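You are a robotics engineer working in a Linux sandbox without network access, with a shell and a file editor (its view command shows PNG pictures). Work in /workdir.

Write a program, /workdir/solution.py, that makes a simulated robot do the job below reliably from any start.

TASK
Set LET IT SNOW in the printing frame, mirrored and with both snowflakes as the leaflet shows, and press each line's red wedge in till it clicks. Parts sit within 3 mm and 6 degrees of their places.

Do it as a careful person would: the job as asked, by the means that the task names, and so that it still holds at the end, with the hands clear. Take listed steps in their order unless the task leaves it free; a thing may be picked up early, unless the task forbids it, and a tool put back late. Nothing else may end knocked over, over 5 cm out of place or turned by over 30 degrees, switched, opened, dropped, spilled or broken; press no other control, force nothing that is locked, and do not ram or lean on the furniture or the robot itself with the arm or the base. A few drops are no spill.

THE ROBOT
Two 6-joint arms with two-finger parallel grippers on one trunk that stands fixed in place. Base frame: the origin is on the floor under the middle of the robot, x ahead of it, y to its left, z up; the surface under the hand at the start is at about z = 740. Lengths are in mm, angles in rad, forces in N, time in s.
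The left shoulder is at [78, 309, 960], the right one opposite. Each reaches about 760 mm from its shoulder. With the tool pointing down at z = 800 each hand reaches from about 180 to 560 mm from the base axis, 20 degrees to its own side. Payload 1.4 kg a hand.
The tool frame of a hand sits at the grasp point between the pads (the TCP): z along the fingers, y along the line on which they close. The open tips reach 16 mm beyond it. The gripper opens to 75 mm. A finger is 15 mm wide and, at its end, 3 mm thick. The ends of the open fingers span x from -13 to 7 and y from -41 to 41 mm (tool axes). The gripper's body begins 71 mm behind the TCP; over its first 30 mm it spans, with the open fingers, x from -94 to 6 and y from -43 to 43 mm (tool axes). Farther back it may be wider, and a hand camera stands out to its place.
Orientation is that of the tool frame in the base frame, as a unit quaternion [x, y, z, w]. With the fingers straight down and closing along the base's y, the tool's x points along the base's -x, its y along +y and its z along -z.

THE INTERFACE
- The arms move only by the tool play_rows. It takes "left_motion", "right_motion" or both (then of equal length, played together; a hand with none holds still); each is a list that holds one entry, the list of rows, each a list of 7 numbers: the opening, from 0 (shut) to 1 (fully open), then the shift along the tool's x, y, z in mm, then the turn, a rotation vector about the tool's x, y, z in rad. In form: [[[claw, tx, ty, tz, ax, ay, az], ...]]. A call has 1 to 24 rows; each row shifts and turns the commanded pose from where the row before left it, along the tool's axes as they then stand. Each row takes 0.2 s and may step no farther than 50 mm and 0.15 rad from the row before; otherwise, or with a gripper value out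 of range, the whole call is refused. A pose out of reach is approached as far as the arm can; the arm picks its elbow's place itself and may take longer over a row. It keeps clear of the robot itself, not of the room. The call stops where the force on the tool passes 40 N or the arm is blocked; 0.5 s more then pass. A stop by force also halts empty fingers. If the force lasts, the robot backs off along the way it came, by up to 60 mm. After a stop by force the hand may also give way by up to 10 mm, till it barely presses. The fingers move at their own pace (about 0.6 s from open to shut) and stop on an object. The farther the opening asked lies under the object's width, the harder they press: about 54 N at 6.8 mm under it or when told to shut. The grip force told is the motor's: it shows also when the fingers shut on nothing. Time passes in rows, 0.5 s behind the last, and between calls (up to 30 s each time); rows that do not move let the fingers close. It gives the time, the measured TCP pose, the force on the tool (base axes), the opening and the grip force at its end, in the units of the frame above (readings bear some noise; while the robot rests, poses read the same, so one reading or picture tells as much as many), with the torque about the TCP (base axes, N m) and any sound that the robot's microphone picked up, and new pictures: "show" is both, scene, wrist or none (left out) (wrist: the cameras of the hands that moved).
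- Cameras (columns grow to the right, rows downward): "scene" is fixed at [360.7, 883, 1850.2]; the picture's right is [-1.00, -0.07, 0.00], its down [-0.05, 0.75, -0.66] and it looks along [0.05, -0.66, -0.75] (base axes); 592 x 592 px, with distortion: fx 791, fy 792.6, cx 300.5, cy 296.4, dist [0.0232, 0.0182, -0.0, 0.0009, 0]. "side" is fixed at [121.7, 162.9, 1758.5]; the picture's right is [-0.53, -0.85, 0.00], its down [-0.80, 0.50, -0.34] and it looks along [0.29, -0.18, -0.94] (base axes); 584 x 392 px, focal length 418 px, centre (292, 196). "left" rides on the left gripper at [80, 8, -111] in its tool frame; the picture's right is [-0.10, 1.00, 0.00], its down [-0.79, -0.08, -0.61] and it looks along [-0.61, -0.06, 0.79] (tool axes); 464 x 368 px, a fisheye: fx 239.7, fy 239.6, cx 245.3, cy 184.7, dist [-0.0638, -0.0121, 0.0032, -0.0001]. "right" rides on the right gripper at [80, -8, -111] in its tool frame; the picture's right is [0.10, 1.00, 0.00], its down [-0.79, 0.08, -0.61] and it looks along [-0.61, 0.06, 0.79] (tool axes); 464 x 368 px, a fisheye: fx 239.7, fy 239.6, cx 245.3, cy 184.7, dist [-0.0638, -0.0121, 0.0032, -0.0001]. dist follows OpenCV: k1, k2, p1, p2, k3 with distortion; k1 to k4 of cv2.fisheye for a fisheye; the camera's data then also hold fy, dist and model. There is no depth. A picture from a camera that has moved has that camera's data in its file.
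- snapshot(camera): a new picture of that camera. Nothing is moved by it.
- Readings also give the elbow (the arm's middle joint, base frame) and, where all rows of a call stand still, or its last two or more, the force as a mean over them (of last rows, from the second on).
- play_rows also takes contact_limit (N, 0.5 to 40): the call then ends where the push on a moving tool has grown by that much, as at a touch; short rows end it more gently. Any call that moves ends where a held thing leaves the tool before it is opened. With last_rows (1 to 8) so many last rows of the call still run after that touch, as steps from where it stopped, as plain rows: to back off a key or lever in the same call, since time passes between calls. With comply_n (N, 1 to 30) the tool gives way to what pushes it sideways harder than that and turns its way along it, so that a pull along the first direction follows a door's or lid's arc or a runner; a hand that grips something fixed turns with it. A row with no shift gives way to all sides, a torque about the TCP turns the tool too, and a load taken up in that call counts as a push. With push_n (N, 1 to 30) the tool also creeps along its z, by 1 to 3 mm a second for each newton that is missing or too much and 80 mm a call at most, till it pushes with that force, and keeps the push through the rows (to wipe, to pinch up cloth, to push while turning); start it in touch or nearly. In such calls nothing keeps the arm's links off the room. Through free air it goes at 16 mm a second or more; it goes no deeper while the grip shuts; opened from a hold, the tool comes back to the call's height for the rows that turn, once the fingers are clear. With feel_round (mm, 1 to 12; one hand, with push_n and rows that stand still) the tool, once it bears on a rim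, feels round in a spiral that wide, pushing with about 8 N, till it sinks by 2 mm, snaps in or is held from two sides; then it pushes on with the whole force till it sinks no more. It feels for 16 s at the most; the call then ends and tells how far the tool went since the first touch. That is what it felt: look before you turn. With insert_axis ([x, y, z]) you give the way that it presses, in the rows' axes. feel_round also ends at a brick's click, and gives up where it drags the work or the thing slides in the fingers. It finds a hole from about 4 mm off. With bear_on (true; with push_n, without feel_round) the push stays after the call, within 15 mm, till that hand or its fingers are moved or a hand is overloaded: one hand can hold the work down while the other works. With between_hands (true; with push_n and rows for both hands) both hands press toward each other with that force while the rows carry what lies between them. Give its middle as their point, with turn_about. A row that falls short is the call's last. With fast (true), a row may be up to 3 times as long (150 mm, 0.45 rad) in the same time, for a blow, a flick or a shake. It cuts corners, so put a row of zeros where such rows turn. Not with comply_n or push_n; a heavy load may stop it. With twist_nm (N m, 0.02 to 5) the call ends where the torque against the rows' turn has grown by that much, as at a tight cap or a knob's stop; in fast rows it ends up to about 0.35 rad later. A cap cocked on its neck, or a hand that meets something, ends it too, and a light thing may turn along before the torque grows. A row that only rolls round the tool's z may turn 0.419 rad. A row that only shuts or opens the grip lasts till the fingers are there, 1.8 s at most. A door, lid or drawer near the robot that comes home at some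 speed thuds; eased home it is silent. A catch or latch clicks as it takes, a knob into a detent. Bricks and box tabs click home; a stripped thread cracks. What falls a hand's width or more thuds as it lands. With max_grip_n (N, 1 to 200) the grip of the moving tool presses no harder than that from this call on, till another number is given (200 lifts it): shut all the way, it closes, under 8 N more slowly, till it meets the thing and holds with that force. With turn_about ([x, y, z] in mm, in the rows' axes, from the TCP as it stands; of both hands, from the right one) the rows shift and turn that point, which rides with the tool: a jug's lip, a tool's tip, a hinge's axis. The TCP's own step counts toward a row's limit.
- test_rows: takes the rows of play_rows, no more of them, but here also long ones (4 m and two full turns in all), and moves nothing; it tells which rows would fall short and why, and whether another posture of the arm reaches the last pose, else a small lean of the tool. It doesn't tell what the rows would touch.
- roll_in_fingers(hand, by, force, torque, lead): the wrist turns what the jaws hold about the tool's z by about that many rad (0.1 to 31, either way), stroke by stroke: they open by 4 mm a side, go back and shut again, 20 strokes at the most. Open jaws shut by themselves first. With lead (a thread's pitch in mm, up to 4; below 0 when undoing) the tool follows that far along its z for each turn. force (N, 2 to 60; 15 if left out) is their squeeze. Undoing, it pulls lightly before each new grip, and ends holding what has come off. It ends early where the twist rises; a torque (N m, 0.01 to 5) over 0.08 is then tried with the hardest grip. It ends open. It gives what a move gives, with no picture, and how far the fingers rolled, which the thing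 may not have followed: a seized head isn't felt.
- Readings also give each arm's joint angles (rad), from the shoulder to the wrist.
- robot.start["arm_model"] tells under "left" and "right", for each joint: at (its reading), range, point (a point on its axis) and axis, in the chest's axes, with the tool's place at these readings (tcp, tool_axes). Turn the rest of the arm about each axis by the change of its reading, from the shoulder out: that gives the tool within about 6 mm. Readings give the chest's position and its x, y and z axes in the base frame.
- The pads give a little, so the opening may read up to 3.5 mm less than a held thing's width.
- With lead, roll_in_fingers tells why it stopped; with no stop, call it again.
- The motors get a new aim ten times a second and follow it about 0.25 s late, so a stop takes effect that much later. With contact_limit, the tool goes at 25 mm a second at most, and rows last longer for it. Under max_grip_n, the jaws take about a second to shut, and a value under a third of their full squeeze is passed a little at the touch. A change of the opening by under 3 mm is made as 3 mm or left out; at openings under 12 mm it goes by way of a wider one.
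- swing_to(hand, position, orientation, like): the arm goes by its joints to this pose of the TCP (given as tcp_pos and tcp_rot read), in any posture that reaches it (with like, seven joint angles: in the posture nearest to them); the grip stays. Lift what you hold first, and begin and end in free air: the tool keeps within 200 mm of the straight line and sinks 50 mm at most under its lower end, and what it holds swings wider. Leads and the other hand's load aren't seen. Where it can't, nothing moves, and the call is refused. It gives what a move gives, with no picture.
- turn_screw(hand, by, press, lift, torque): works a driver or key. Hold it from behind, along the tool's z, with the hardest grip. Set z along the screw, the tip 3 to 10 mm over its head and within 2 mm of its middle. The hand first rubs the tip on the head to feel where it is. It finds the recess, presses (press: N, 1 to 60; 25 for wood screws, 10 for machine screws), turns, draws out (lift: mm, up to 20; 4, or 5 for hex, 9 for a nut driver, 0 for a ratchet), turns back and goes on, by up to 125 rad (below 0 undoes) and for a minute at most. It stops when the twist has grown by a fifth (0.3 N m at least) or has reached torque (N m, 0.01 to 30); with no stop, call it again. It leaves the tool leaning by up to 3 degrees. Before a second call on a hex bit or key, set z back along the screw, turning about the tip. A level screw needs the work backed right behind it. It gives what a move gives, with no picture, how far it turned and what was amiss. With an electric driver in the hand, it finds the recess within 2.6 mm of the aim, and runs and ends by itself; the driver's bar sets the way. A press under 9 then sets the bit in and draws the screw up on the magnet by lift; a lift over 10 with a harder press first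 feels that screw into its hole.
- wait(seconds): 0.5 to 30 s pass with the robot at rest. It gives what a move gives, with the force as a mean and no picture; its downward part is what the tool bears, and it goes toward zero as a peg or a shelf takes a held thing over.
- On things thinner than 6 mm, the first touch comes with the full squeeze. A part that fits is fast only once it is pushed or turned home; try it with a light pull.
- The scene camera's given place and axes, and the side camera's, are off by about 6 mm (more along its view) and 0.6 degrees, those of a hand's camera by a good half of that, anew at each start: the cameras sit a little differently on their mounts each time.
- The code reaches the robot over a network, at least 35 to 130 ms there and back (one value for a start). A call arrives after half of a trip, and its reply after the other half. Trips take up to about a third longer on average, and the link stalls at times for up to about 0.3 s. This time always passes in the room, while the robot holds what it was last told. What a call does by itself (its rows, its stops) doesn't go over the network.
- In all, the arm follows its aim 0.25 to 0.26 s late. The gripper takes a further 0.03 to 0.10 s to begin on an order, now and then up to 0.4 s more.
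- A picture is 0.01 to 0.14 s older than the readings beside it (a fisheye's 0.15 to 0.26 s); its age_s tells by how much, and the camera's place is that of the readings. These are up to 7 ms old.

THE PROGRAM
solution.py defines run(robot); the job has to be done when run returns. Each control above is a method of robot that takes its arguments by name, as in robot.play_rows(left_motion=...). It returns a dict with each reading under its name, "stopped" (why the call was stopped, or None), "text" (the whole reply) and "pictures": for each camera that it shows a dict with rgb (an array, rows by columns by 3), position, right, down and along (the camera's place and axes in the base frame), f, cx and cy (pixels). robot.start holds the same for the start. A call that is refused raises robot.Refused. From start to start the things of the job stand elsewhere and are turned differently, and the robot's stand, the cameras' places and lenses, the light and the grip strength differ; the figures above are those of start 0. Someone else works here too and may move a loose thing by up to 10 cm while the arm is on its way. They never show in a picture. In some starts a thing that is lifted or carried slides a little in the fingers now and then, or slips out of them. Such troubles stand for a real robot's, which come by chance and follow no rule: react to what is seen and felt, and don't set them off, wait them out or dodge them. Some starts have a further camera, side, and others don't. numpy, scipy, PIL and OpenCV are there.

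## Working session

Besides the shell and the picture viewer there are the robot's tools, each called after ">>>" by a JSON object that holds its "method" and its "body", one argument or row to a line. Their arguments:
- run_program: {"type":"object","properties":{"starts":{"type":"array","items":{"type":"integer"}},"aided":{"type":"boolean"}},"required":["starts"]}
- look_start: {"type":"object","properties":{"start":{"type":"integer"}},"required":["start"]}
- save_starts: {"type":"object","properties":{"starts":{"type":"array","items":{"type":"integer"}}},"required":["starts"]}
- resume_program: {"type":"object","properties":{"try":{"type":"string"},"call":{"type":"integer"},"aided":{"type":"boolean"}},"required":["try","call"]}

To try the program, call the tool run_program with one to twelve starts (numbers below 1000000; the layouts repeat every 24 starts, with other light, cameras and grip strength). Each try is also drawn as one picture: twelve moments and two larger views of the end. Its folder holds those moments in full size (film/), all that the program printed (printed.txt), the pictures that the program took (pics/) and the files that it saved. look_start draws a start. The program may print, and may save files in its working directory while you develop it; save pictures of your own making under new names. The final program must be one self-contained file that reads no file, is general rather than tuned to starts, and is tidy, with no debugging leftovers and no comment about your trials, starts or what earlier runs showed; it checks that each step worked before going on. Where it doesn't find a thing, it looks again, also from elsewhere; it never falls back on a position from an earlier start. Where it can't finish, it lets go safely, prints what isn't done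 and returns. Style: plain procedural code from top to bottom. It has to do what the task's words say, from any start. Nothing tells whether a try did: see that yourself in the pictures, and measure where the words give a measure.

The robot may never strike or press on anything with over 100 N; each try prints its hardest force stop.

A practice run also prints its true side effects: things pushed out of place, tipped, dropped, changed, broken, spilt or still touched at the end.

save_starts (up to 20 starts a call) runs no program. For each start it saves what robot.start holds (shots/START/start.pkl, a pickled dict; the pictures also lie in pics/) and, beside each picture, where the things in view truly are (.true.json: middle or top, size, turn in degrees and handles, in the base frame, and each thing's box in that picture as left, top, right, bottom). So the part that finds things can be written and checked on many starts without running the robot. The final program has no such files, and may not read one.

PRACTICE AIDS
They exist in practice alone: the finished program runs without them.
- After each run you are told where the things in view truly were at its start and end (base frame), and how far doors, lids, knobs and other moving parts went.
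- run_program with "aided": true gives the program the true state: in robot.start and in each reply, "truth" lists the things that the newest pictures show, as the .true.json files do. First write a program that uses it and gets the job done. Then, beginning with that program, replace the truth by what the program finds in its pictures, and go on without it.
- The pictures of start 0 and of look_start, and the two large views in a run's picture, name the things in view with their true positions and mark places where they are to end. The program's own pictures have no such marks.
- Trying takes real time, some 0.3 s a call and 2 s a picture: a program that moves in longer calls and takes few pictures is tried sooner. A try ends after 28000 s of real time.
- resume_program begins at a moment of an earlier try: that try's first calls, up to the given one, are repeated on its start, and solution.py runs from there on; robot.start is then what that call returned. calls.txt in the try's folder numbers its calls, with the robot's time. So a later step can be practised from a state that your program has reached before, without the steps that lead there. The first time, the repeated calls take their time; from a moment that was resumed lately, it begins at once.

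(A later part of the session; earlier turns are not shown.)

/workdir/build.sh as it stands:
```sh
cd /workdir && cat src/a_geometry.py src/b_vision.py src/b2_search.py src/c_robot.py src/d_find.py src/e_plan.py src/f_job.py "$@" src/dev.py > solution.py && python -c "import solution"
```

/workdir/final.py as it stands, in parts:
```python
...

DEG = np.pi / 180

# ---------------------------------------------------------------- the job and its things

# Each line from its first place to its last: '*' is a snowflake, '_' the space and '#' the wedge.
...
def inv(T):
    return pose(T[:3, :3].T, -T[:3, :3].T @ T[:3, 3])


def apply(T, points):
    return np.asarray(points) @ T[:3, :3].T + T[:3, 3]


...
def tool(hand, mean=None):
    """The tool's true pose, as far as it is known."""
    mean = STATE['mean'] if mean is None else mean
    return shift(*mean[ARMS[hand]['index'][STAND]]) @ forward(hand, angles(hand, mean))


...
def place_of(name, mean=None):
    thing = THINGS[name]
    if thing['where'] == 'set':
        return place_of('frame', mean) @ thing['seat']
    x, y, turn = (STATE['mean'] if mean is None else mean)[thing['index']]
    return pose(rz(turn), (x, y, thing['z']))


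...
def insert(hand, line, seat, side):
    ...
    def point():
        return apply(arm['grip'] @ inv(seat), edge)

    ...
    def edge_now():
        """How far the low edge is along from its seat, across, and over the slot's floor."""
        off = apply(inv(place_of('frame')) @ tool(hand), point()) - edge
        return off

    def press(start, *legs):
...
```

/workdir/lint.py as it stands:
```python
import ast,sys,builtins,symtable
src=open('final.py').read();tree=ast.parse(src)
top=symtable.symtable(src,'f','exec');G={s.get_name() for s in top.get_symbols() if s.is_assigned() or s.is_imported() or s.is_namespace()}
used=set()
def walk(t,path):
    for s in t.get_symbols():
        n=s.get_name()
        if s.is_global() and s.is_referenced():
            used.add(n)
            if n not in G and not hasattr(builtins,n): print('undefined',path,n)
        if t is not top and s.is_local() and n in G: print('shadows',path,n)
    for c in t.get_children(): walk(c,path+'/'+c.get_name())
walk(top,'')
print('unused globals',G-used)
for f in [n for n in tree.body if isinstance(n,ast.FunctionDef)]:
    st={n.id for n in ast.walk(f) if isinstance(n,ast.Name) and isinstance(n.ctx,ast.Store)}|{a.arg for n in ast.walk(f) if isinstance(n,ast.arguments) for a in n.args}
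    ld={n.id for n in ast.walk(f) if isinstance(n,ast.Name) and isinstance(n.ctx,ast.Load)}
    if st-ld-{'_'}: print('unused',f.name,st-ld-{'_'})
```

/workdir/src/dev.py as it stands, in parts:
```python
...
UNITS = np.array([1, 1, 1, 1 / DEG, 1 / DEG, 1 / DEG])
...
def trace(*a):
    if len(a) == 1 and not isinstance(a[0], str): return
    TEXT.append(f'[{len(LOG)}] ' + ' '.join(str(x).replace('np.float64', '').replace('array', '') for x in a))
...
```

```bash
cd /workdir && cat > final.sh <<'E'
cd /workdir && cat src/{a_geometry,b_vision,b2_search,c_robot,d_find,e_plan,f_job}.py | grep -v '^ *trace(' > final.py && python - <<'P'
import re
s = open('final.py').read()
s = re.sub(r'\n+(# -{20,} )', r'\n\n\n\1', s)
s = s.replace("""        off = apply(inv(place_of('frame')) @ tool(hand), point()) - edge
        return off
""", """        return apply(inv(place_of('frame')) @ tool(hand), point()) - edge
""")
s = s.replace("DEG = np.pi / 180\n\n\n#", "DEG = np.pi / 180\n\n#")
open('final.py', 'w').write(s)
P
python -c "import final" && ! grep -n "trace\|UNITS" final.py && awk 'length>120 {print NR": "$0}' final.py && wc -l final.py
E
bash final.sh; python lint.py | grep -v shadows; grep -n "^ *#" final.py | cut -c1-140; sed -n '/^def insert/,/^def see_set/p' final.py
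```

```text
1975 final.py
unused globals {'run', 'draw_sign', 'grasp'}
13:# ---------------------------------------------------------------- the job and its things
15:# Each line from its first place to its last: '*' is a snowflake, '_' the space and '#' the wedge.
22:# A wedge's foot is so much narrower on each side, and tapers over that height.
25:# The frame's and the trays' origins are in the middle of their tops. Lines run from the frame's +x to its -x.
42:# ---------------------------------------------------------------- poses
99:# ---------------------------------------------------------------- the arms' kinematics
108:# The front, half the length and the top of the shelf that carries the arms, and points of the tool that have to
109:# keep off it: on the fingers, the gripper's body, the camera and its line of sight.
166:# ---------------------------------------------------------------- cameras
234:# ---------------------------------------------------------------- the fingers in a hand's picture
289:# ---------------------------------------------------------------- the frame and the trays, by their edges
343:        # Seen from low down, the far outline is easily taken for the edge of something behind it.
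406:# ---------------------------------------------------------------- the parts, by drawing them
435:# How yellow and how red a part's faces are, in light or shade: its sides across x and y, its top, and its sign.
581:# ---------------------------------------------------------------- searching pictures, seen from above
583:# The map of the table: its middle, its cells along each side and their size.
709:# ---------------------------------------------------------------- what is known of the arms and the things
711:# An arm's true angles are its readings, plus a fixed offset, a part that wanders as it moves, backlash and sag.
717:# How far a command has to lead each joint to move it up or down against its friction, and the joints' stiffness.
721:# What a fit gets wrong of the frame's pose and of a tray's, whose rim's edges look much alike.
725:# STATE holds the filter's mean and covariance. A thing's 'where' is 'loose', 'held', 'set' or 'gone'.
877:# ---------------------------------------------------------------- moving
1075:# ---------------------------------------------------------------- looking
1159:# ---------------------------------------------------------------- finding the things
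1209:        # The top and the foot of an end are easily taken for each other.
1377:# ---------------------------------------------------------------- planning
1379:# A part enters its slot leaning by LEAN, so that one lower edge dips in first and can be swept to the slot's wall.
1381:# The height from which a hand comes down, and the cost of putting a part down to take it anew.
1384:# A finger's outline, seen from the side.
1474:        # The plain space is hard to see on the table's wood.
1593:# ---------------------------------------------------------------- the job
def insert(hand, line, seat, side):
    """Sets the held part in its seat: leans it, dips its low edge into the slot, sweeps that to the wall, rights
    the part and lowers it. Then slides it up to its neighbour, or presses the wedge till it clicks.
    Tells whether it went in; if not, it stays in the hand."""
    arm, name, clicks = ARMS[hand], ARMS[hand]['held'], STATE['clicks']
    kind, edge = THINGS[name]['kind'], low_edge(seat, side)[:3, 3]
    over = overhang(kind, seat, inv(arm['grip'])) if set_parts(line) else -9
    first, last = free_end(line) - WIDTH[kind] / 2 - max(over, 0), WIDTH[kind] / 2 - SLOT_END[line]
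    entry = max(first - 6, (first + last) / 2, last - 1) - seat[0, 3]

    def point():
        return apply(arm['grip'] @ inv(seat), edge)

    def goal(*stage):
        return place_of('frame') @ slot_pose(seat, side, *stage) @ inv(arm['grip'])

    def edge_now():
        """How far the low edge is along from its seat, across, and over the slot's floor."""
        return apply(inv(place_of('frame')) @ tool(hand), point()) - edge

    def press(start, *legs):
        """Moves through stages of (along, gap, rise, lean) and a push (along, to the wall, down), in so many rows."""
        path = []
        for rows, *end in legs:
            for stage in np.linspace(start, end, rows + 1)[1:]:
                push = place_of('frame')[:3, :3] @ (stage[4:] * [1, side, -1])
                path.append(bearing(hand, goal(*stage[:4]), point(), push))
            start = end
        follow(hand, path, False)
        return start

    def line_up():
        swing(hand, goal(entry, 4.5, HOVER + 10, LEAN))
        pic, was = snap(hand), place_of('frame')
        see_held(hand, pic)
        if not find_plate(hand, pic, 'frame') or apart(was, place_of('frame')) > 20:
            return False
        glide(hand, goal(entry, 4.5, 28, LEAN), 8)
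        if not see_plate(hand, snap(hand), 'frame'):
            return False
        glide(hand, goal(entry, 4.5, 15, LEAN), 4)
        allowed = np.array([1.1 if kind == '#' else 1.6, 1.5, 2, 1.5 * DEG, 2 * DEG, 0.7 * DEG])
        for attempt in range(4):
            settle(hand, goal(entry, 4.5, 15, LEAN), allowed, point())
            pic = snap(hand)
            see_held(hand, pic)
            if not see_plate(hand, pic, 'frame'):
                return False
            if (abs(miss(hand, goal(entry, 4.5, 15, LEAN), point())) < (1.3 + 0.2 * attempt) * allowed).all():
                return True
        return False

    def lower():
        stage = press((entry, 4.5, 15, LEAN, 0, 0, 0), (5, entry, 4.5, 8, LEAN, 0, 0, 1.5))
        if edge_now()[2] > 10.2:
            return False
        press(stage, (5, entry, 0, 7.5, LEAN, 0, 3, 1.5), (7, entry, 0, 4.5, 2 * DEG, 0, 2, 2),
              (4, entry, 0, 0, 0, 0, 0.5, 3))
        return see_plate(hand, snap(hand), 'frame') and edge_now()[2] < (8 if kind == '#' else 3.5)

    try:
        down, stage = line_up() and lower(), (entry, 0, 0, 0, 0, 0.5, 3)
        if down and kind == '#':
            for push in (9, 14, 19, 25):
                if STATE['clicks'] == clicks:
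                    stage = press(stage, (4, entry, 0, 0, 0, 0, 0, push))
            press(stage, (3, entry, 0, 0, 0, 0, 0, 2))
        elif down:
            end = (0, 0.3, 1.5, 0, 2.5, 0, 0) if over < -0.5 else (-over - 2, 0.3, 1.5, 0, 0, 0, 0)
            press(stage, (2, entry, 0.3, 1.5, 0, 0, 0, 0), (5, *end))
    except InterruptedError:
        if kind != '#' or STATE['clicks'] == clicks:
            raise
    if not (STATE['clicks'] > clicks if kind == '#' else down):
        ease(hand)
        rise(hand)
        return False
    packed, seat = seat[0, 3], shift(min(edge_now()[0], 0), 0, 0) @ seat
    end = seat[0, 3] + WIDTH[kind] / 2
    for other in sorted(set_parts(line), key=lambda n: THINGS[n]['seat'][0, 3]):
        half = WIDTH[THINGS[other]['kind']] / 2
        THINGS[other]['seat'][0, 3] = max(THINGS[other]['seat'][0, 3], end + half)
        end = THINGS[other]['seat'][0, 3] + half
    THINGS[name].update(where='set', seat=seat, packed=packed)
    let_go(hand, 42)
    loosen('frame', (0.3, 0.002))
    return True


def see_set(hand, pic, name):
```

```bash
cd /workdir && cp final.py solution.py && md5sum solution.py
```

```text
0b438003d4b7c5059ae85bd3802e6a40  solution.py
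```

>>> {"method": "run_program", "body": {
  "starts": [96,97,98,99,100,101,102,103,104,105,106,107]
}}

```text
start 96: the program ran to its end; ended at 839 s after 478 calls; force stops 0; side effects: none; picture: runs/023_start96/film.png
truly, at the start (base frame, mm): printing frame middle [549.0, 32.0, 748.0], turned 3.0 degrees; letter l block middle [446.0, -175.0, 756.0], turned -76.0 degrees; letter e block middle [527.0, 266.0, 756.0], turned 91.0 degrees; letter t block middle [417.0, -301.0, 756.0], turned -73.0 degrees; blank space block middle [466.0, 207.0, 754.0], turned -85.0 degrees; letter i block middle [587.0, 326.0, 756.0], turned 6.0 degrees; letter t block middle [401.0, -247.0, 756.0], turned -71.0 degrees; snowflake block middle [530.0, 210.0, 756.0], turned -88.0 degrees; letter s block middle [523.0, -211.0, 756.0], turned 104.0 degrees; letter n block middle [523.0, 322.0, 756.0], turned -90.0 degrees; letter o block middle [385.0, -194.0, 756.0], turned -75.0 degrees; letter w block middle [590.0, 270.0, 756.0], turned 4.0 degrees; snowflake block middle [462.0, -229.0, 756.0], turned -71.0 degrees; locking wedge middle [539.0, -264.0, 754.0], turned -73.0 degrees; locking wedge middle [463.0, 263.0, 754.0], turned -87.0 degrees; gate post middle [485.0, 535.0, 772.0], turned -90.0 degrees
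truly, at the end (base frame, mm): printing frame middle [549.0, 32.0, 748.0], turned 3.0 degrees; letter l block middle [595.0, 58.0, 758.0], turned 3.0 degrees; letter e block middle [579.0, 58.0, 758.0], turned 3.0 degrees; letter t block middle [518.0, 54.0, 758.0], turned 3.0 degrees; blank space block middle [546.0, 56.0, 756.0], turned 3.0 degrees; letter i block middle [533.0, 55.0, 758.0], turned 3.0 degrees; letter t block middle [561.0, 57.0, 758.0], turned 3.0 degrees; snowflake block middle [611.0, 11.0, 758.0], turned 3.0 degrees; letter s block middle [591.0, 10.0, 758.0], turned -177.0 degrees; letter n block middle [573.0, 9.0, 758.0], turned 3.0 degrees; letter o block middle [553.0, 8.0, 758.0], turned -177.0 degrees; letter w block middle [530.0, 7.0, 758.0], turned 3.0 degrees; snowflake block middle [505.0, 6.0, 758.0], turned 3.0 degrees; locking wedge middle [486.0, 5.0, 756.0], turned 2.0 degrees; locking wedge middle [500.0, 53.0, 756.0], turned 3.0 degrees; shallow type tray middle [462.0, -229.0, 744.0], turned -73.0 degrees

start 97: the program ran to its end; ended at 1034 s after 571 calls; force stops 0; side effects: none; picture: runs/023_start97/film.png
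truly, at the start (base frame, mm): printing frame middle [485.0, -47.0, 748.0], turned -4.0 degrees; letter l block middle [586.0, -268.0, 756.0], turned -108.0 degrees; letter e block middle [570.0, 145.0, 756.0], turned 92.0 degrees; letter t block middle [495.0, -360.0, 756.0], turned -105.0 degrees; blank space block middle [509.0, 85.0, 754.0], turned -84.0 degrees; letter i block middle [631.0, 205.0, 756.0], turned 6.0 degrees; letter t block middle [509.0, -306.0, 756.0], turned -103.0 degrees; snowflake block middle [573.0, 89.0, 756.0], turned -88.0 degrees; letter s block middle [633.0, -339.0, 756.0], turned 72.0 degrees; letter n block middle [567.0, 201.0, 756.0], turned -89.0 degrees; letter o block middle [524.0, -252.0, 756.0], turned -106.0 degrees; letter w block middle [634.0, 149.0, 756.0], turned 4.0 degrees; snowflake block middle [571.0, -322.0, 756.0], turned -103.0 degrees; locking wedge middle [618.0, -393.0, 754.0], turned -105.0 degrees; locking wedge middle [506.0, 141.0, 754.0], turned -87.0 degrees; snowman hat middle [455.0, 555.0, 746.0], turned -90.0 degrees
truly, at the end (base frame, mm): printing frame middle [485.0, -47.0, 748.0], turned -4.0 degrees; letter l block middle [533.0, -26.0, 758.0], turned -4.0 degrees; letter e block middle [517.0, -25.0, 758.0], turned -4.0 degrees; letter t block middle [499.0, -24.0, 758.0], turned -4.0 degrees; blank space block middle [484.0, -23.0, 756.0], turned -4.0 degrees; letter i block middle [471.0, -22.0, 758.0], turned -4.0 degrees; letter t block middle [455.0, -21.0, 758.0], turned -3.0 degrees; snowflake block middle [439.0, -68.0, 758.0], turned 176.0 degrees; letter s block middle [524.0, -73.0, 758.0], turned -4.0 degrees; letter n block middle [505.0, -72.0, 758.0], turned -4.0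 degrees; letter o block middle [486.0, -71.0, 758.0], turned 176.0 degrees; letter w block middle [463.0, -69.0, 758.0], turned -4.0 degrees; snowflake block middle [543.0, -75.0, 758.0], turned 176.0 degrees; locking wedge middle [419.0, -67.0, 756.0], turned 177.0 degrees; locking wedge middle [438.0, -20.0, 756.0], turned -4.0 degrees; shallow type tray middle [571.0, -322.0, 744.0], turned -105.0 degrees

start 98: the program ran to its end; ended at 833 s after 479 calls; force stops 0; side effects: none; picture: runs/023_start98/film.png
truly, at the start (base frame, mm): printing frame middle [356.0, 23.0, 748.0], turned 143.0 degrees; letter l block middle [454.0, -167.0, 756.0], turned -98.0 degrees; letter e block middle [420.0, 280.0, 756.0], turned 75.0 degrees; letter t block middle [380.0, -273.0, 756.0], turned -95.0 degrees; blank space block middle [345.0, 240.0, 754.0], turned -101.0 degrees; letter i block middle [496.0, 319.0, 756.0], turned -11.0 degrees; letter t block middle [385.0, -217.0, 756.0], turned -93.0 degrees; snowflake block middle [407.0, 225.0, 756.0], turned -105.0 degrees; letter s block middle [513.0, -229.0, 756.0], turned 82.0 degrees; letter n block middle [433.0, 334.0, 756.0], turned -106.0 degrees; letter o block middle [391.0, -161.0, 756.0], turned -97.0 degrees; letter w block middle [483.0, 265.0, 756.0], turned -13.0 degrees; snowflake block middle [449.0, -223.0, 756.0], turned -93.0 degrees; locking wedge middle [507.0, -285.0, 754.0], turned -96.0 degrees; locking wedge middle [358.0, 295.0, 754.0], turned -104.0 degrees; shallow type tray middle [449.0, -223.0, 744.0], turned -96.0 degrees
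truly, at the end (base frame, mm): printing frame middle [356.0, 23.0, 748.0], turned 143.0 degrees; letter l block middle [304.0, 31.0, 758.0], turned 143.0 degrees; letter e block middle [317.0, 22.0, 758.0], turned 143.0 degrees; letter t block middle [366.0, -14.0, 758.0], turned 143.0 degrees; blank space block middle [344.0, 2.0, 756.0], turned 143.0 degrees; letter i block middle [354.0, -5.0, 758.0], turned -37.0 degrees; letter t block middle [332.0, 12.0, 758.0], turned 143.0 degrees; snowflake block middle [407.0, 15.0, 758.0], turned 144.0 degrees; letter s block middle [338.0, 66.0, 758.0], turned -37.0 degrees; letter n block middle [353.0, 55.0, 758.0], turned 143.0 degrees; letter o block middle [368.0, 43.0, 758.0], turned 144.0 degrees; letter w block middle [387.0, 30.0, 758.0], turned 144.0 degrees; snowflake block middle [322.0, 78.0, 758.0], turned 143.0 degrees; locking wedge middle [381.0, -25.0, 756.0], turned 143.0 degrees; locking wedge middle [422.0, 4.0, 756.0], turned 144.0 degrees; shallow type tray middle [420.0, 280.0, 744.0], turned -104.0 degrees

start 99: the program ran to its end; ended at 762 s after 438 calls; force stops 0; side effects: none; picture: runs/023_start99/film.png
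truly, at the start (base frame, mm): printing frame middle [436.0, -10.0, 748.0], turned -17.0 degrees; letter l block middle [423.0, -246.0, 756.0], turned -94.0 degrees; letter e block middle [374.0, 217.0, 756.0], turned 83.0 degrees; letter t block middle [357.0, -357.0, 756.0], turned -91.0 degrees; blank space block middle [304.0, 168.0, 754.0], turned -93.0 degrees; letter i block middle [443.0, 267.0, 756.0], turned -3.0 degrees; letter t block middle [358.0, -301.0, 756.0], turned -89.0 degrees; snowflake block middle [368.0, 161.0, 756.0], turned -97.0 degrees; letter s block middle [486.0, -304.0, 756.0], turned 86.0 degrees; letter n block middle [379.0, 273.0, 756.0], turned -98.0 degrees; letter o block middle [359.0, -245.0, 756.0], turned -92.0 degrees; letter w block middle [437.0, 211.0, 756.0], turned -5.0 degrees; snowflake block middle [422.0, -302.0, 756.0], turned -88.0 degrees; locking wedge middle [485.0, -360.0, 754.0], turned -91.0 degrees; locking wedge middle [310.0, 223.0, 754.0], turned -96.0 degrees; gate post middle [385.0, 485.0, 772.0], turned -90.0 degrees
truly, at the end (base frame, mm): printing frame middle [436.0, -10.0, 748.0], turned -17.0 degrees; letter l block middle [488.0, -1.0, 758.0], turned -17.0 degrees; letter e block middle [472.0, 4.0, 758.0], turned -17.0 degrees; letter t block middle [414.0, 22.0, 758.0], turned -16.0 degrees; blank space block middle [441.0, 14.0, 756.0], turned -16.0 degrees; letter i block middle [429.0, 17.0, 758.0], turned -16.0 degrees; letter t block middle [456.0, 9.0, 758.0], turned -17.0 degrees; snowflake block middle [387.0, -20.0, 758.0], turned -17.0 degrees; letter s block middle [468.0, -45.0, 758.0], turned -17.0 degrees; letter n block middle [451.0, -39.0, 758.0], turned 163.0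 degrees; letter o block middle [432.0, -34.0, 758.0], turned 163.0 degrees; letter w block middle [410.0, -27.0, 758.0], turned -17.0 degrees; snowflake block middle [487.0, -50.0, 758.0], turned 163.0 degrees; locking wedge middle [397.0, 27.0, 756.0], turned -17.0 degrees; locking wedge middle [368.0, -15.0, 756.0], turned -17.0 degrees; gate post middle [385.0, 485.0, 772.0], turned -90.0 degrees

start 100: the program ran to its end; ended at 941 s after 538 calls; force stops 0; side effects: none; picture: runs/023_start100/film.png
truly, at the start (base frame, mm): printing frame middle [498.0, -335.0, 748.0], turned 33.0 degrees; letter l block middle [328.0, -457.0, 756.0], turned -126.0 degrees; letter e block middle [698.0, -142.0, 756.0], turned 30.0 degrees; letter t block middle [213.0, -516.0, 756.0], turned -123.0 degrees; blank space block middle [616.0, -117.0, 754.0], turned -146.0 degrees; letter i block middle [779.0, -167.0, 756.0], turned -55.0 degrees; letter t block middle [244.0, -469.0, 756.0], turned -121.0 degrees; snowflake block middle [650.0, -172.0, 756.0], turned -150.0 degrees; letter s block middle [351.0, -539.0, 756.0], turned 54.0 degrees; letter n block middle [745.0, -113.0, 756.0], turned -151.0 degrees; letter o block middle [274.0, -422.0, 756.0], turned -124.0 degrees; letter w block middle [731.0, -197.0, 756.0], turned -58.0 degrees; snowflake block middle [297.0, -504.0, 756.0], turned -121.0 degrees; locking wedge middle [320.0, -586.0, 754.0], turned -123.0 degrees; locking wedge middle [664.0, -88.0, 754.0], turned -148.0 degrees; shallow type tray middle [297.0, -504.0, 744.0], turned -123.0 degrees
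truly, at the end (base frame, mm): printing frame middle [498.0, -335.0, 748.0], turned 33.0 degrees; letter l block middle [525.0, -289.0, 758.0], turned 33.0 degrees; letter e block middle [511.0, -298.0, 758.0], turned 33.0 degrees; letter t block middle [460.0, -331.0, 758.0], turned 33.0 degrees; blank space block middle [483.0, -316.0, 756.0], turned -147.0 degrees; letter i block middle [473.0, -323.0, 758.0], turned -147.0 degrees; letter t block middle [496.0, -308.0, 758.0], turned 33.0 degrees; snowflake block middle [562.0, -322.0, 758.0], turned -147.0 degrees; letter s block middle [546.0, -333.0, 758.0], turned 33.0 degrees; letter n block middle [530.0, -343.0, 758.0], turned -147.0 degrees; letter o block middle [514.0, -354.0, 758.0], turned -147.0 degrees; letter w block middle [494.0, -366.0, 758.0], turned 33.0 degrees; snowflake block middle [474.0, -380.0, 758.0], turned -147.0 degrees; locking wedge middle [445.0, -341.0, 756.0], turned 34.0 degrees; locking wedge middle [457.0, -390.0, 756.0], turned -147.0 degrees; letter h block middle [381.0, -492.0, 756.0], turned -123.0 degrees

start 101: the program ran to its end; ended at 903 s after 506 calls; force stops 0; side effects: none; picture: runs/023_start101/film.png
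truly, at the start (base frame, mm): printing frame middle [488.0, 20.0, 748.0], turned 78.0 degrees; letter l block middle [434.0, -153.0, 756.0], turned -91.0 degrees; letter e block middle [487.0, 294.0, 756.0], turned 82.0 degrees; letter t block middle [373.0, -267.0, 756.0], turned -88.0 degrees; blank space block middle [418.0, 246.0, 754.0], turned -94.0 degrees; letter i block middle [557.0, 343.0, 756.0], turned -3.0 degrees; letter t block middle [371.0, -211.0, 756.0], turned -86.0 degrees; snowflake block middle [481.0, 239.0, 756.0], turned -98.0 degrees; letter s block middle [499.0, -206.0, 756.0], turned 89.0 degrees; letter n block middle [493.0, 350.0, 756.0], turned -99.0 degrees; letter o block middle [370.0, -155.0, 756.0], turned -89.0 degrees; letter w block middle [551.0, 287.0, 756.0], turned -5.0 degrees; snowflake block middle [435.0, -209.0, 756.0], turned -86.0 degrees; locking wedge middle [501.0, -262.0, 754.0], turned -88.0 degrees; locking wedge middle [424.0, 301.0, 754.0], turned -96.0 degrees; shallow type tray middle [435.0, -209.0, 744.0], turned -88.0 degrees
truly, at the end (base frame, mm): printing frame middle [488.0, 20.0, 748.0], turned 78.0 degrees; letter l block middle [475.0, 71.0, 758.0], turned 78.0 degrees; letter e block middle [471.0, 55.0, 758.0], turned 78.0 degrees; letter t block middle [468.0, 38.0, 758.0], turned 78.0 degrees; blank space block middle [464.0, 23.0, 756.0], turned 78.0 degrees; letter i block middle [462.0, 11.0, 758.0], turned -102.0 degrees; letter t block middle [459.0, -5.0, 758.0], turned 78.0 degrees; snowflake block middle [524.0, 74.0, 758.0], turned 78.0 degrees; letter s block middle [521.0, 55.0, 758.0], turned 78.0 degrees; letter n block middle [516.0, 37.0, 758.0], turned 78.0 degrees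; letter o block middle [513.0, 18.0, 758.0], turned -102.0 degrees; letter w block middle [508.0, -4.0, 758.0], turned 78.0 degrees; snowflake block middle [503.0, -28.0, 758.0], turned -102.0 degrees; locking wedge middle [455.0, -22.0, 756.0], turned -102.0 degrees; locking wedge middle [498.0, -48.0, 756.0], turned -102.0 degrees; gate post middle [435.0, 535.0, 772.0], turned -90.0 degrees

start 102: the program ran to its end; ended at 761 s after 443 calls; force stops 0; side effects: none; picture: runs/023_start102/film.png
truly, at the start (base frame, mm): printing frame middle [393.0, -16.0, 748.0], turned -169.0 degrees; letter l block middle [469.0, -190.0, 756.0], turned -103.0 degrees; letter e block middle [448.0, 275.0, 756.0], turned 91.0 degrees; letter t block middle [387.0, -289.0, 756.0], turned -99.0 degrees; blank space block middle [387.0, 216.0, 754.0], turned -85.0 degrees; letter i block middle [509.0, 334.0, 756.0], turned 6.0 degrees; letter t block middle [396.0, -234.0, 756.0], turned -97.0 degrees; snowflake block middle [451.0, 219.0, 756.0], turned -89.0 degrees; letter s block middle [523.0, -256.0, 756.0], turned 77.0 degrees; letter n block middle [445.0, 331.0, 756.0], turned -90.0 degrees; letter o block middle [406.0, -179.0, 756.0], turned -101.0 degrees; letter w block middle [512.0, 278.0, 756.0], turned 4.0 degrees; snowflake block middle [459.0, -245.0, 756.0], turned -97.0 degrees; locking wedge middle [513.0, -311.0, 754.0], turned -100.0 degrees; locking wedge middle [384.0, 271.0, 754.0], turned -87.0 degrees; gate post middle [435.0, 535.0, 772.0], turned -90.0 degrees
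truly, at the end (base frame, mm): printing frame middle [393.0, -16.0, 748.0], turned -169.0 degrees; letter l block middle [352.0, -49.0, 758.0], turned -169.0 degrees; letter e block middle [368.0, -45.0, 758.0], turned -169.0 degrees; letter t block middle [427.0, -34.0, 758.0], turned -169.0 degrees; blank space block middle [400.0, -39.0, 756.0], turned 11.0 degrees; letter i block middle [412.0, -37.0, 758.0], turned 11.0 degrees; letter t block middle [385.0, -42.0, 758.0], turned -169.0 degrees; snowflake block middle [432.0, 16.0, 758.0], turned 11.0 degrees; letter s block middle [349.0, -1.0, 758.0], turned 11.0 degrees; letter n block middle [367.0, 3.0, 758.0], turned -169.0 degrees; letter o block middle [386.0, 7.0, 758.0], turned -169.0 degrees; letter w block middle [408.0, 11.0, 758.0], turned -169.0 degrees; snowflake block middle [329.0, -4.0, 758.0], turned -169.0 degrees; locking wedge middle [445.0, -31.0, 756.0], turned -170.0 degrees; locking wedge middle [452.0, 19.0, 756.0], turned -169.0 degrees; shallow type tray middle [448.0, 275.0, 744.0], turned -87.0 degrees

start 103: the program ran to its end; ended at 935 s after 558 calls; force stops 0; side effects: none; picture: runs/023_start103/film.png
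truly, at the start (base frame, mm): printing frame middle [430.0, 50.0, 748.0], turned -176.0 degrees; letter l block middle [439.0, -101.0, 756.0], turned -109.0 degrees; letter e block middle [443.0, 328.0, 756.0], turned 120.0 degrees; letter t block middle [346.0, -190.0, 756.0], turned -106.0 degrees; blank space block middle [418.0, 247.0, 754.0], turned -56.0 degrees; letter i block middle [469.0, 409.0, 756.0], turned 34.0 degrees; letter t block middle [362.0, -137.0, 756.0], turned -104.0 degrees; snowflake block middle [472.0, 280.0, 756.0], turned -60.0 degrees; letter s block middle [485.0, -173.0, 756.0], turned 71.0 degrees; letter n block middle [414.0, 375.0, 756.0], turned -61.0 degrees; letter o block middle [378.0, -83.0, 756.0], turned -108.0 degrees; letter w block middle [498.0, 361.0, 756.0], turned 32.0 degrees; snowflake block middle [423.0, -155.0, 756.0], turned -104.0 degrees; locking wedge middle [469.0, -227.0, 754.0], turned -106.0 degrees; locking wedge middle [389.0, 294.0, 754.0], turned -59.0 degrees; shallow type tray middle [423.0, -155.0, 744.0], turned -106.0 degrees
truly, at the end (base frame, mm): printing frame middle [430.0, 50.0, 748.0], turned -176.0 degrees; letter l block middle [385.0, 22.0, 758.0], turned -176.0 degrees; letter e block middle [402.0, 23.0, 758.0], turned -176.0 degrees; letter t block middle [462.0, 28.0, 758.0], turned -176.0 degrees; blank space block middle [434.0, 26.0, 756.0], turned -176.0 degrees; letter i block middle [447.0, 27.0, 758.0], turned 4.0 degrees; letter t block middle [419.0, 25.0, 758.0], turned -176.0 degrees; snowflake block middle [368.0, 69.0, 758.0], turned 4.0 degrees; letter s block middle [388.0, 70.0, 758.0], turned 4.0 degrees; letter n block middle [406.0, 72.0, 758.0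], turned 4.0 degrees; letter o block middle [426.0, 74.0, 758.0], turned 4.0 degrees; letter w block middle [448.0, 75.0, 758.0], turned -176.0 degrees; snowflake block middle [472.0, 77.0, 758.0], turned -176.0 degrees; locking wedge middle [492.0, 79.0, 756.0], turned -176.0 degrees; locking wedge middle [480.0, 29.0, 756.0], turned 5.0 degrees; shallow type tray middle [443.0, 328.0, 744.0], turned -59.0 degrees

start 104: the program ran to its end; ended at 553 s after 232 calls; force stops 0; side effects: none; picture: runs/023_start104/film.png
truly, at the start (base frame, mm): printing frame middle [553.0, -20.0, 748.0], turned -12.0 degrees; letter l block middle [588.0, -245.0, 756.0], turned -104.0 degrees; letter e block middle [535.0, 228.0, 756.0], turned 109.0 degrees; letter t block middle [503.0, -342.0, 756.0], turned -101.0 degrees; blank space block middle [495.0, 153.0, 754.0], turned -67.0 degrees; letter i block middle [576.0, 302.0, 756.0], turned 24.0 degrees; letter t block middle [514.0, -287.0, 756.0], turned -99.0 degrees; snowflake block middle [555.0, 175.0, 756.0], turned -71.0 degrees; letter s block middle [639.0, -312.0, 756.0], turned 76.0 degrees; letter n block middle [516.0, 280.0, 756.0], turned -72.0 degrees; letter o block middle [525.0, -232.0, 756.0], turned -103.0 degrees; letter w block middle [595.0, 250.0, 756.0], turned 21.0 degrees; snowflake block middle [577.0, -299.0, 756.0], turned -99.0 degrees; locking wedge middle [628.0, -367.0, 754.0], turned -101.0 degrees; locking wedge middle [476.0, 205.0, 754.0], turned -69.0 degrees; shallow type tray middle [577.0, -299.0, 744.0], turned -101.0 degrees
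truly, at the end (base frame, mm): printing frame middle [499.0, -55.0, 748.0], turned -42.0 degrees; letter l block middle [599.0, -273.0, 756.0], turned -94.0 degrees; letter e block middle [535.0, 228.0, 756.0], turned 109.0 degrees; letter t block middle [503.0, -342.0, 756.0], turned -101.0 degrees; blank space block middle [495.0, 153.0, 754.0], turned -67.0 degrees; letter i block middle [576.0, 302.0, 756.0], turned 24.0 degrees; letter t block middle [514.0, -287.0, 756.0], turned -99.0 degrees; snowflake block middle [555.0, 175.0, 756.0], turned -71.0 degrees; letter s block middle [639.0, -312.0, 756.0], turned 76.0 degrees; letter n block middle [516.0, 280.0, 756.0], turned -72.0 degrees; letter o block middle [525.0, -232.0, 756.0], turned -103.0 degrees; letter w block middle [595.0, 250.0, 756.0], turned 21.0 degrees; snowflake block middle [577.0, -299.0, 756.0], turned -99.0 degrees; locking wedge middle [628.0, -367.0, 754.0], turned -101.0 degrees; locking wedge middle [476.0, 205.0, 754.0], turned -69.0 degrees; shallow type tray middle [535.0, 228.0, 744.0], turned -69.0 degrees
Not done: line 1 from place 1 on, and line 2.

start 105: the program ran to its end; ended at 953 s after 525 calls; force stops 0; side effects: none; picture: runs/023_start105/film.png
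truly, at the start (base frame, mm): printing frame middle [396.0, 77.0, 748.0], turned 104.0 degrees; letter l block middle [533.0, -136.0, 756.0], turned -96.0 degrees; letter e block middle [501.0, 331.0, 756.0], turned 92.0 degrees; letter t block middle [463.0, -245.0, 756.0], turned -93.0 degrees; blank space block middle [441.0, 271.0, 754.0], turned -84.0 degrees; letter i block middle [561.0, 391.0, 756.0], turned 7.0 degrees; letter t block middle [466.0, -189.0, 756.0], turned -91.0 degrees; snowflake block middle [505.0, 275.0, 756.0], turned -88.0 degrees; letter s block middle [594.0, -196.0, 756.0], turned 84.0 degrees; letter n block middle [497.0, 387.0, 756.0], turned -89.0 degrees; letter o block middle [469.0, -133.0, 756.0], turned -95.0 degrees; letter w block middle [565.0, 335.0, 756.0], turned 4.0 degrees; snowflake block middle [530.0, -192.0, 756.0], turned -91.0 degrees; locking wedge middle [590.0, -252.0, 754.0], turned -93.0 degrees; locking wedge middle [437.0, 327.0, 754.0], turned -86.0 degrees; gate post middle [485.0, 585.0, 772.0], turned -90.0 degrees
truly, at the end (base frame, mm): printing frame middle [396.0, 77.0, 748.0], turned 104.0 degrees; letter l block middle [362.0, 117.0, 758.0], turned 104.0 degrees; letter e block middle [366.0, 101.0, 758.0], turned 104.0 degrees; letter t block middle [370.0, 84.0, 758.0], turned 104.0 degrees; blank space block middle [374.0, 69.0, 756.0], turned 104.0 degrees; letter i block middle [377.0, 57.0, 758.0], turned -76.0 degrees; letter t block middle [380.0, 42.0, 758.0], turned 104.0 degrees; snowflake block middle [405.0, 142.0, 758.0], turned 104.0 degrees; letter s block middle [410.0, 123.0, 758.0], turned -76.0 degrees; letter n block middle [414.0, 105.0, 758.0], turned 104.0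 degrees; letter o block middle [419.0, 86.0, 758.0], turned -76.0 degrees; letter w block middle [424.0, 64.0, 758.0], turned 104.0 degrees; snowflake block middle [430.0, 40.0, 758.0], turned -76.0 degrees; locking wedge middle [435.0, 21.0, 756.0], turned 103.0 degrees; locking wedge middle [385.0, 25.0, 756.0], turned 104.0 degrees; shallow type tray middle [501.0, 331.0, 744.0], turned -86.0 degrees

start 106: the program ran to its end; ended at 981 s after 544 calls; force stops 0; side effects: none; picture: runs/023_start106/film.png
truly, at the start (base frame, mm): printing frame middle [520.0, 28.0, 748.0], turned 37.0 degrees; letter l block middle [486.0, -200.0, 756.0], turned -79.0 degrees; letter e block middle [523.0, 266.0, 756.0], turned 82.0 degrees; letter t block middle [450.0, -324.0, 756.0], turned -76.0 degrees; blank space block middle [454.0, 217.0, 754.0], turned -94.0 degrees; letter i block middle [593.0, 315.0, 756.0], turned -3.0 degrees; letter t block middle [437.0, -269.0, 756.0], turned -74.0 degrees; snowflake block middle [517.0, 210.0, 756.0], turned -98.0 degrees; letter s block middle [561.0, -239.0, 756.0], turned 101.0 degrees; letter n block middle [529.0, 321.0, 756.0], turned -99.0 degrees; letter o block middle [424.0, -215.0, 756.0], turned -78.0 degrees; letter w block middle [587.0, 259.0, 756.0], turned -5.0 degrees; snowflake block middle [499.0, -254.0, 756.0], turned -74.0 degrees; locking wedge middle [574.0, -294.0, 754.0], turned -76.0 degrees; locking wedge middle [460.0, 272.0, 754.0], turned -96.0 degrees; gate post middle [485.0, 535.0, 772.0], turned -90.0 degrees
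truly, at the end (base frame, mm): printing frame middle [520.0, 28.0, 748.0], turned 37.0 degrees; letter l block middle [544.0, 76.0, 758.0], turned 37.0 degrees; letter e block middle [530.0, 66.0, 758.0], turned 37.0 degrees; letter t block middle [480.0, 29.0, 758.0], turned 37.0 degrees; blank space block middle [504.0, 46.0, 756.0], turned 37.0 degrees; letter i block middle [494.0, 38.0, 758.0], turned 37.0 degrees; letter t block middle [516.0, 55.0, 758.0], turned 37.0 degrees; snowflake block middle [499.0, -17.0, 758.0], turned -143.0 degrees; letter s block middle [567.0, 33.0, 758.0], turned -143.0 degrees; letter n block middle [552.0, 23.0, 758.0], turned 37.0 degrees; letter o block middle [537.0, 11.0, 758.0], turned -143.0 degrees; letter w block middle [519.0, -3.0, 758.0], turned 37.0 degrees; snowflake block middle [583.0, 45.0, 758.0], turned 37.0 degrees; locking wedge middle [483.0, -30.0, 756.0], turned 38.0 degrees; locking wedge middle [468.0, 19.0, 756.0], turned 37.0 degrees; gate post middle [485.0, 535.0, 772.0], turned -90.0 degrees

start 107: the program ran to its end; ended at 979 s after 572 calls; force stops 0; side effects: none; picture: runs/023_start107/film.png
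truly, at the start (base frame, mm): printing frame middle [384.0, -220.0, 748.0], turned 105.0 degrees; letter l block middle [332.0, -407.0, 756.0], turned -146.0 degrees; letter e block middle [620.0, -88.0, 756.0], turned 27.0 degrees; letter t block middle [204.0, -422.0, 756.0], turned -143.0 degrees; blank space block middle [540.0, -59.0, 754.0], turned -149.0 degrees; letter i block middle [700.0, -116.0, 756.0], turned -58.0 degrees; letter t block middle [249.0, -389.0, 756.0], turned -141.0 degrees; snowflake block middle [571.0, -115.0, 756.0], turned -153.0 degrees; letter s block middle [325.0, -492.0, 756.0], turned 34.0 degrees; letter n block middle [669.0, -60.0, 756.0], turned -154.0 degrees; letter o block middle [294.0, -355.0, 756.0], turned -145.0 degrees; letter w block middle [651.0, -144.0, 756.0], turned -60.0 degrees; snowflake block middle [287.0, -440.0, 756.0], turned -141.0 degrees; locking wedge middle [280.0, -525.0, 754.0], turned -143.0 degrees; locking wedge middle [589.0, -32.0, 754.0], turned -151.0 degrees; shallow type tray middle [287.0, -440.0, 744.0], turned -143.0 degrees
truly, at the end (base frame, mm): printing frame middle [384.0, -220.0, 748.0], turned 105.0 degrees; letter l block middle [349.0, -180.0, 758.0], turned 105.0 degrees; letter e block middle [353.0, -196.0, 758.0], turned 105.0 degrees; letter t block middle [368.0, -255.0, 758.0], turned 105.0 degrees; blank space block middle [362.0, -228.0, 756.0], turned 105.0 degrees; letter i block middle [364.0, -240.0, 758.0], turned 105.0 degrees; letter t block middle [358.0, -213.0, 758.0], turned 105.0 degrees; snowflake block middle [419.0, -256.0, 758.0], turned 105.0 degrees; letter s block middle [397.0, -174.0, 758.0], turned -75.0 degrees; letter n block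 middle [402.0, -192.0, 758.0], turned -75.0 degrees; letter o block middle [407.0, -210.0, 758.0], turned 105.0 degrees; letter w block middle [413.0, -233.0, 758.0], turned 105.0 degrees; snowflake block middle [392.0, -155.0, 758.0], turned 105.0 degrees; locking wedge middle [373.0, -272.0, 756.0], turned 105.0 degrees; locking wedge middle [424.0, -275.0, 756.0], turned 105.0 degrees; shallow type tray middle [287.0, -440.0, 744.0], turned -143.0 degrees
```

View /workdir/runs/023_start104/film.png

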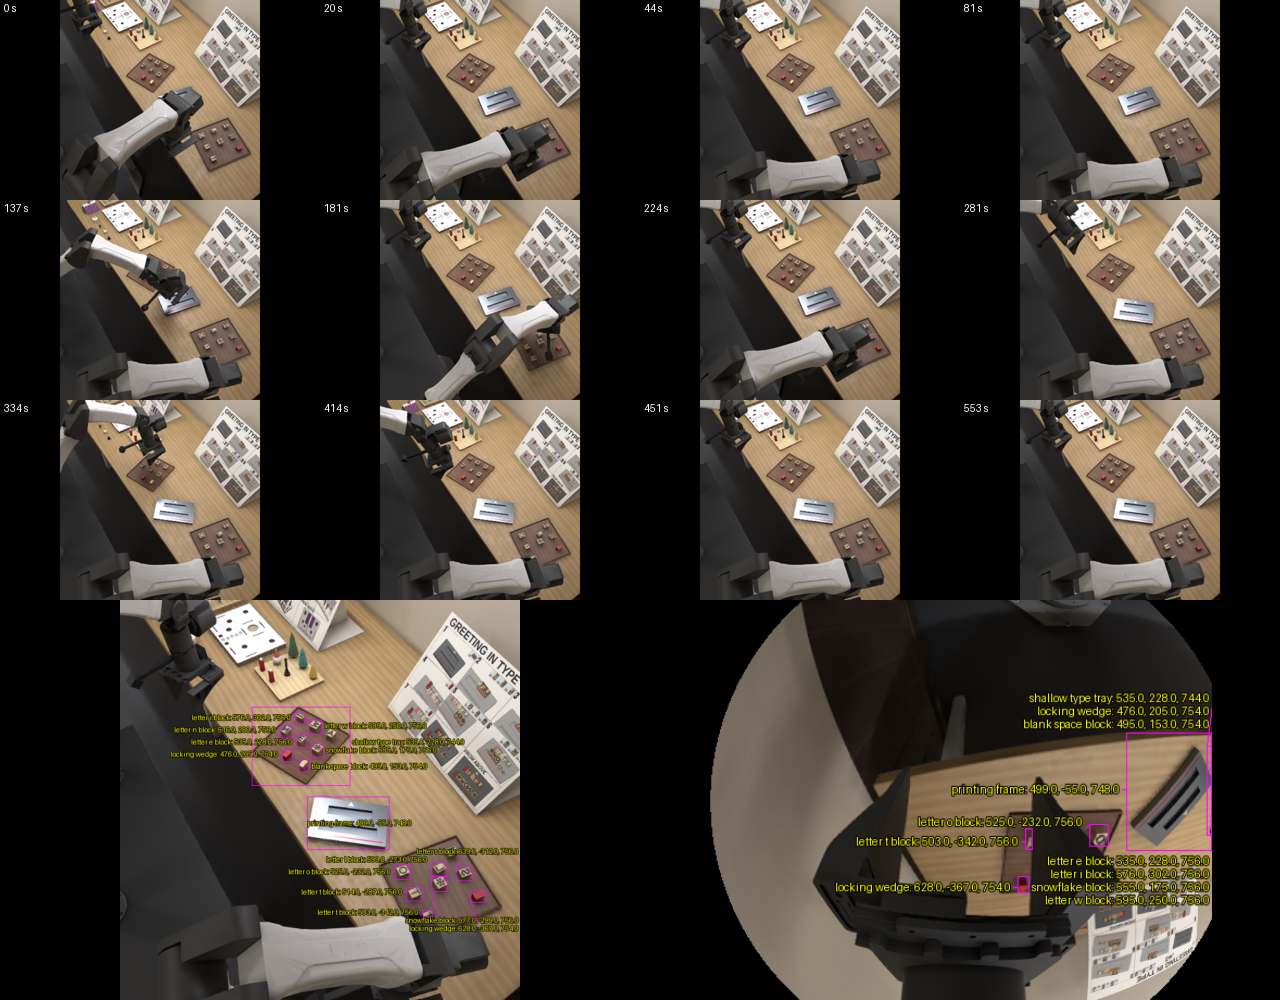

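```bash
cd /workdir; ls runs/023_start104 runs/023_start104/pics | head -120 | tr '\n' ' '; cat runs/023_start104/calls.txt | awk '{printf "%s:%s:%s ", $1,$2,substr($4,1,4)}'; cat replay.py | head -60
```

```text
runs/023_start104: calls.txt film film.png pics printed.txt solution.py  runs/023_start104/pics: 000_left.json 000_left.png 000_right.json 000_right.png 000_scene.json 000_scene.png 000_side.json 000_side.png 002_left.json 002_left.png 005_left.json 005_left.png 007_left.json 007_left.png 008_scene.json 008_scene.png 009_side.json 009_side.png 013_right.json 013_right.png 015_right.json 015_right.png 017_right.json 017_right.png 018_scene.json 018_scene.png 019_side.json 019_side.png 023_right.json 023_right.png 026_right.json 026_right.png 030_right.json 030_right.png 037_left.json 037_left.png 041_left.json 041_left.png 045_left.json 045_left.png 050_right.json 050_right.png 054_right.json 054_right.png 058_right.json 058_right.png 063_left.json 063_left.png 067_left.json 067_left.png 070_left.json 070_left.png 076_right.json 076_right.png 080_right.json 080_right.png 084_right.json 084_right.png 088_right.json 088_right.png 093_left.json 093_left.png 095_left.json 095_left.png 097_left.json 097_left.png 098_scene.json 098_scene.png 099_side.json 099_side.png 102_right.json 102_right.png 104_right.json 104_right.png 106_right.json 106_right.png 107_scene.json 107_scene.png 108_side.json 108_side.png 111_right.json 111_right.png 114_right.json 114_right.png 128_right.json 128_right.png 131_right.json 131_right.png 135_right.json 135_right.png 139_left.json 139_left.png 141_left.json 141_left.png 144_left.json 144_left.png 145_scene.json 145_scene.png 146_side.json 146_side.png 149_right.json 149_right.png 151_right.json 151_right.png 153_right.json 153_right.png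 154_scene.json 154_scene.png 155_side.json 155_side.png 158_right.json 1:4.8:play 2:4.8:snap 3:7.0:play 4:7.0:snap 5:9.4:play 6:9.5:snap 7:9.6:snap 8:9.7:snap 9:11.9:play 10:15.2:play 11:15.3:snap 12:17.5:play 13:17.6:snap 14:19.9:play 15:20.0:snap 16:20.1:snap 17:20.4:snap 18:22.6:test 19:26.8:play 20:26.8:snap 21:27.7:test 22:30.8:play 23:30.9:snap 24:31.5:test 25:36.1:play 26:36.1:snap 27:44.0:play 28:45.6:play 29:45.6:test 30:49.4:play 31:49.5:snap 32:64.8:test 33:67.3:play 34:67.4:snap 35:69.4:test 36:73.7:play 37:73.8:snap 38:80.7:play 39:80.8:test 40:84.6:play 41:84.7:snap 42:99.9:test 43:103.3:play 44:103.4:snap 45:110.6:test 46:115.3:play 47:115.4:snap 48:128.1:play 49:128.2:test 50:133.1:play 51:133.2:snap 52:133.6:test 53:136.9:play 54:136.9:snap 55:137.4:test 56:142.2:play 57:142.2:snap 58:148.1:play 59:149.2:play 60:149.3:test 61:154.2:play 62:154.3:snap 63:154.8:test 64:157.4:play 65:157.5:snap 66:168.2:test 67:171.2:play 68:171.3:snap 69:181.4:test 70:186.2:play 71:186.2:snap 72:202.5:play 73:203.3:play 74:207.5:play 75:207.5:snap 76:209.7:play 77:209.8:snap 78:212.2:play 79:212.3:snap 80:212.3:snap 81:212.4:snap 82:214.6:play 83:218.7:play 84:218.8:snap 85:220.9:play 86:221.0:snap 87:223.4:play 88:223.4:snap 89:223.6:snap 90:223.6:snap 91:226.3:test 92:230.4:play 93:230.4:snap 94:230.8:test 95:234.4:play 96:234.4:snap 97:237.2:play 98:239.5:play 99:240.5:play 100:241.8:play 101:247.4:play 102:248.4:play 103:249.5:play 104:250.7:play 105:253.1:play 106:253.1:test 107:257.5:play 108:257.5:snap 109:257.9:test 110:260.9:play 111:260.9:snap 112:261.3:test 113:265.9:play 114:265.9:snap 115:271.8:play 116:272.6:play 117:276.5:play 118:276.7:snap 119:278.8:play 120:278.9:snap 121:281.3:play 122:281.4:snap 123:281.4:snap 124:281.5:snap 125:283.6:play 126:287.8:play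 127:287.9:snap 128:290.0:play 129:290.1:snap 130:292.4:play 131:292.5:snap 132:292.6:snap 133:292.6:snap 134:295.0:test 135:298.8:play 136:298.8:snap 137:299.7:test 138:302.6:play 139:302.7:snap 140:303.1:test 141:307.5:play 142:307.6:snap 143:315.8:play 144:316.5:play 145:316.6:test 146:320.3:play 147:320.4:snap 148:334.0:test 149:336.5:play 150:336.6:snap 151:339.9:test 152:344.4:play 153:344.4:snap 154:351.9:play 155:351.9:test 156:355.7:play 157:355.7:snap 158:370.8:test 159:373.8:play 160:373.8:snap 161:378.4:test 162:382.7:play 163:382.8:snap 164:392.7:play 165:392.7:test 166:397.7:play 167:397.8:snap 168:398.1:test 169:400.9:play 170:400.9:snap 171:401.3:test 172:406.1:play 173:406.1:snap 174:412.2:play 175:412.2:snap 176:414.4:play 177:414.4:snap 178:416.8:play 179:416.9:snap 180:416.9:snap 181:417.0:snap 182:419.1:play 183:423.3:play 184:423.3:snap 185:425.6:play 186:425.6:snap 187:428.0:play 188:428.1:snap 189:428.1:snap 190:428.2:snap 191:430.2:test 192:433.9:play 193:434.0:snap 194:435.1:test 195:438.0:play 196:438.1:snap 197:438.5:test 198:443.0:play 199:443.0:snap 200:450.9:play 201:451.7:play 202:451.7:test 203:455.5:play 204:455.6:snap 205:470.7:test 206:473.4:play 207:473.5:snap 208:475.9:test 209:480.3:play 210:480.4:snap 211:487.6:play 212:487.7:test 213:491.4:play 214:491.5:snap 215:505.4:test 216:508.3:play 217:508.4:snap 218:515.3:test 219:519.6:play 220:519.7:snap 221:532.0:play 222:532.0:test 223:537.0:play 224:537.1:snap 225:537.5:test 226:540.5:play 227:540.5:snap 228:540.9:test 229:545.5:play 230:545.5:snap 231:551.7:play 232:552.8:play import sys,pickle,os
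def replay(run,src=None,edit=lambda s:s):
    st,L=pickle.load(open(f'/workdir/runs/{run}/log.pkl','rb'))[:2];g={}
    exec(edit(open(src or f'/workdir/runs/{run}/solution.py').read()),g)
    class R:
        start=st;Refused=KeyError;i=0
        def __getattr__(s,n):
            def f(**kw):
                if s.i>=min(len(L),g.get('STOP',1e9)): raise SystemExit('end of log')
                e=L[s.i];s.i+=1
                if e[0]!=n: raise SystemExit(f'diverged at {s.i}')
                return e[2]
            return f
    os.makedirs('/workdir/runs/replay',exist_ok=True);os.chdir('/workdir/runs/replay')
    try: g['run'](R())
    except SystemExit as e: print(e)
    os.chdir('/workdir');return g
if __name__=='__main__': replay(sys.argv[1],'/workdir/solution.py')
```

```bash
cd /workdir && python - <<'E'
from PIL import Image
import glob
fs=sorted(glob.glob('runs/023_start104/pics/*_right.png'))
print([f.split('/')[-1][:3] for f in fs])
sel=[f for f in fs if f.split('/')[-1][:3] in ('050','054','058','076','080','084','088')]
W=Image.new('RGB',(464*3,260*3))
for i,f in enumerate(sel):
    W.paste(Image.open(f).crop((0,0,464,260)),(464*(i%3),260*(i//3)))
W.save('v/a.png')
E
bash build.sh
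```

```text
['000', '013', '015', '017', '023', '026', '030', '050', '054', '058', '076', '080', '084', '088', '102', '104', '106', '111', '114', '128', '131', '135', '149', '151', '153', '158', '161', '164', '182', '186', '189', '212', '214', '216', '221', '224', '227', '244', '248', '251']
```

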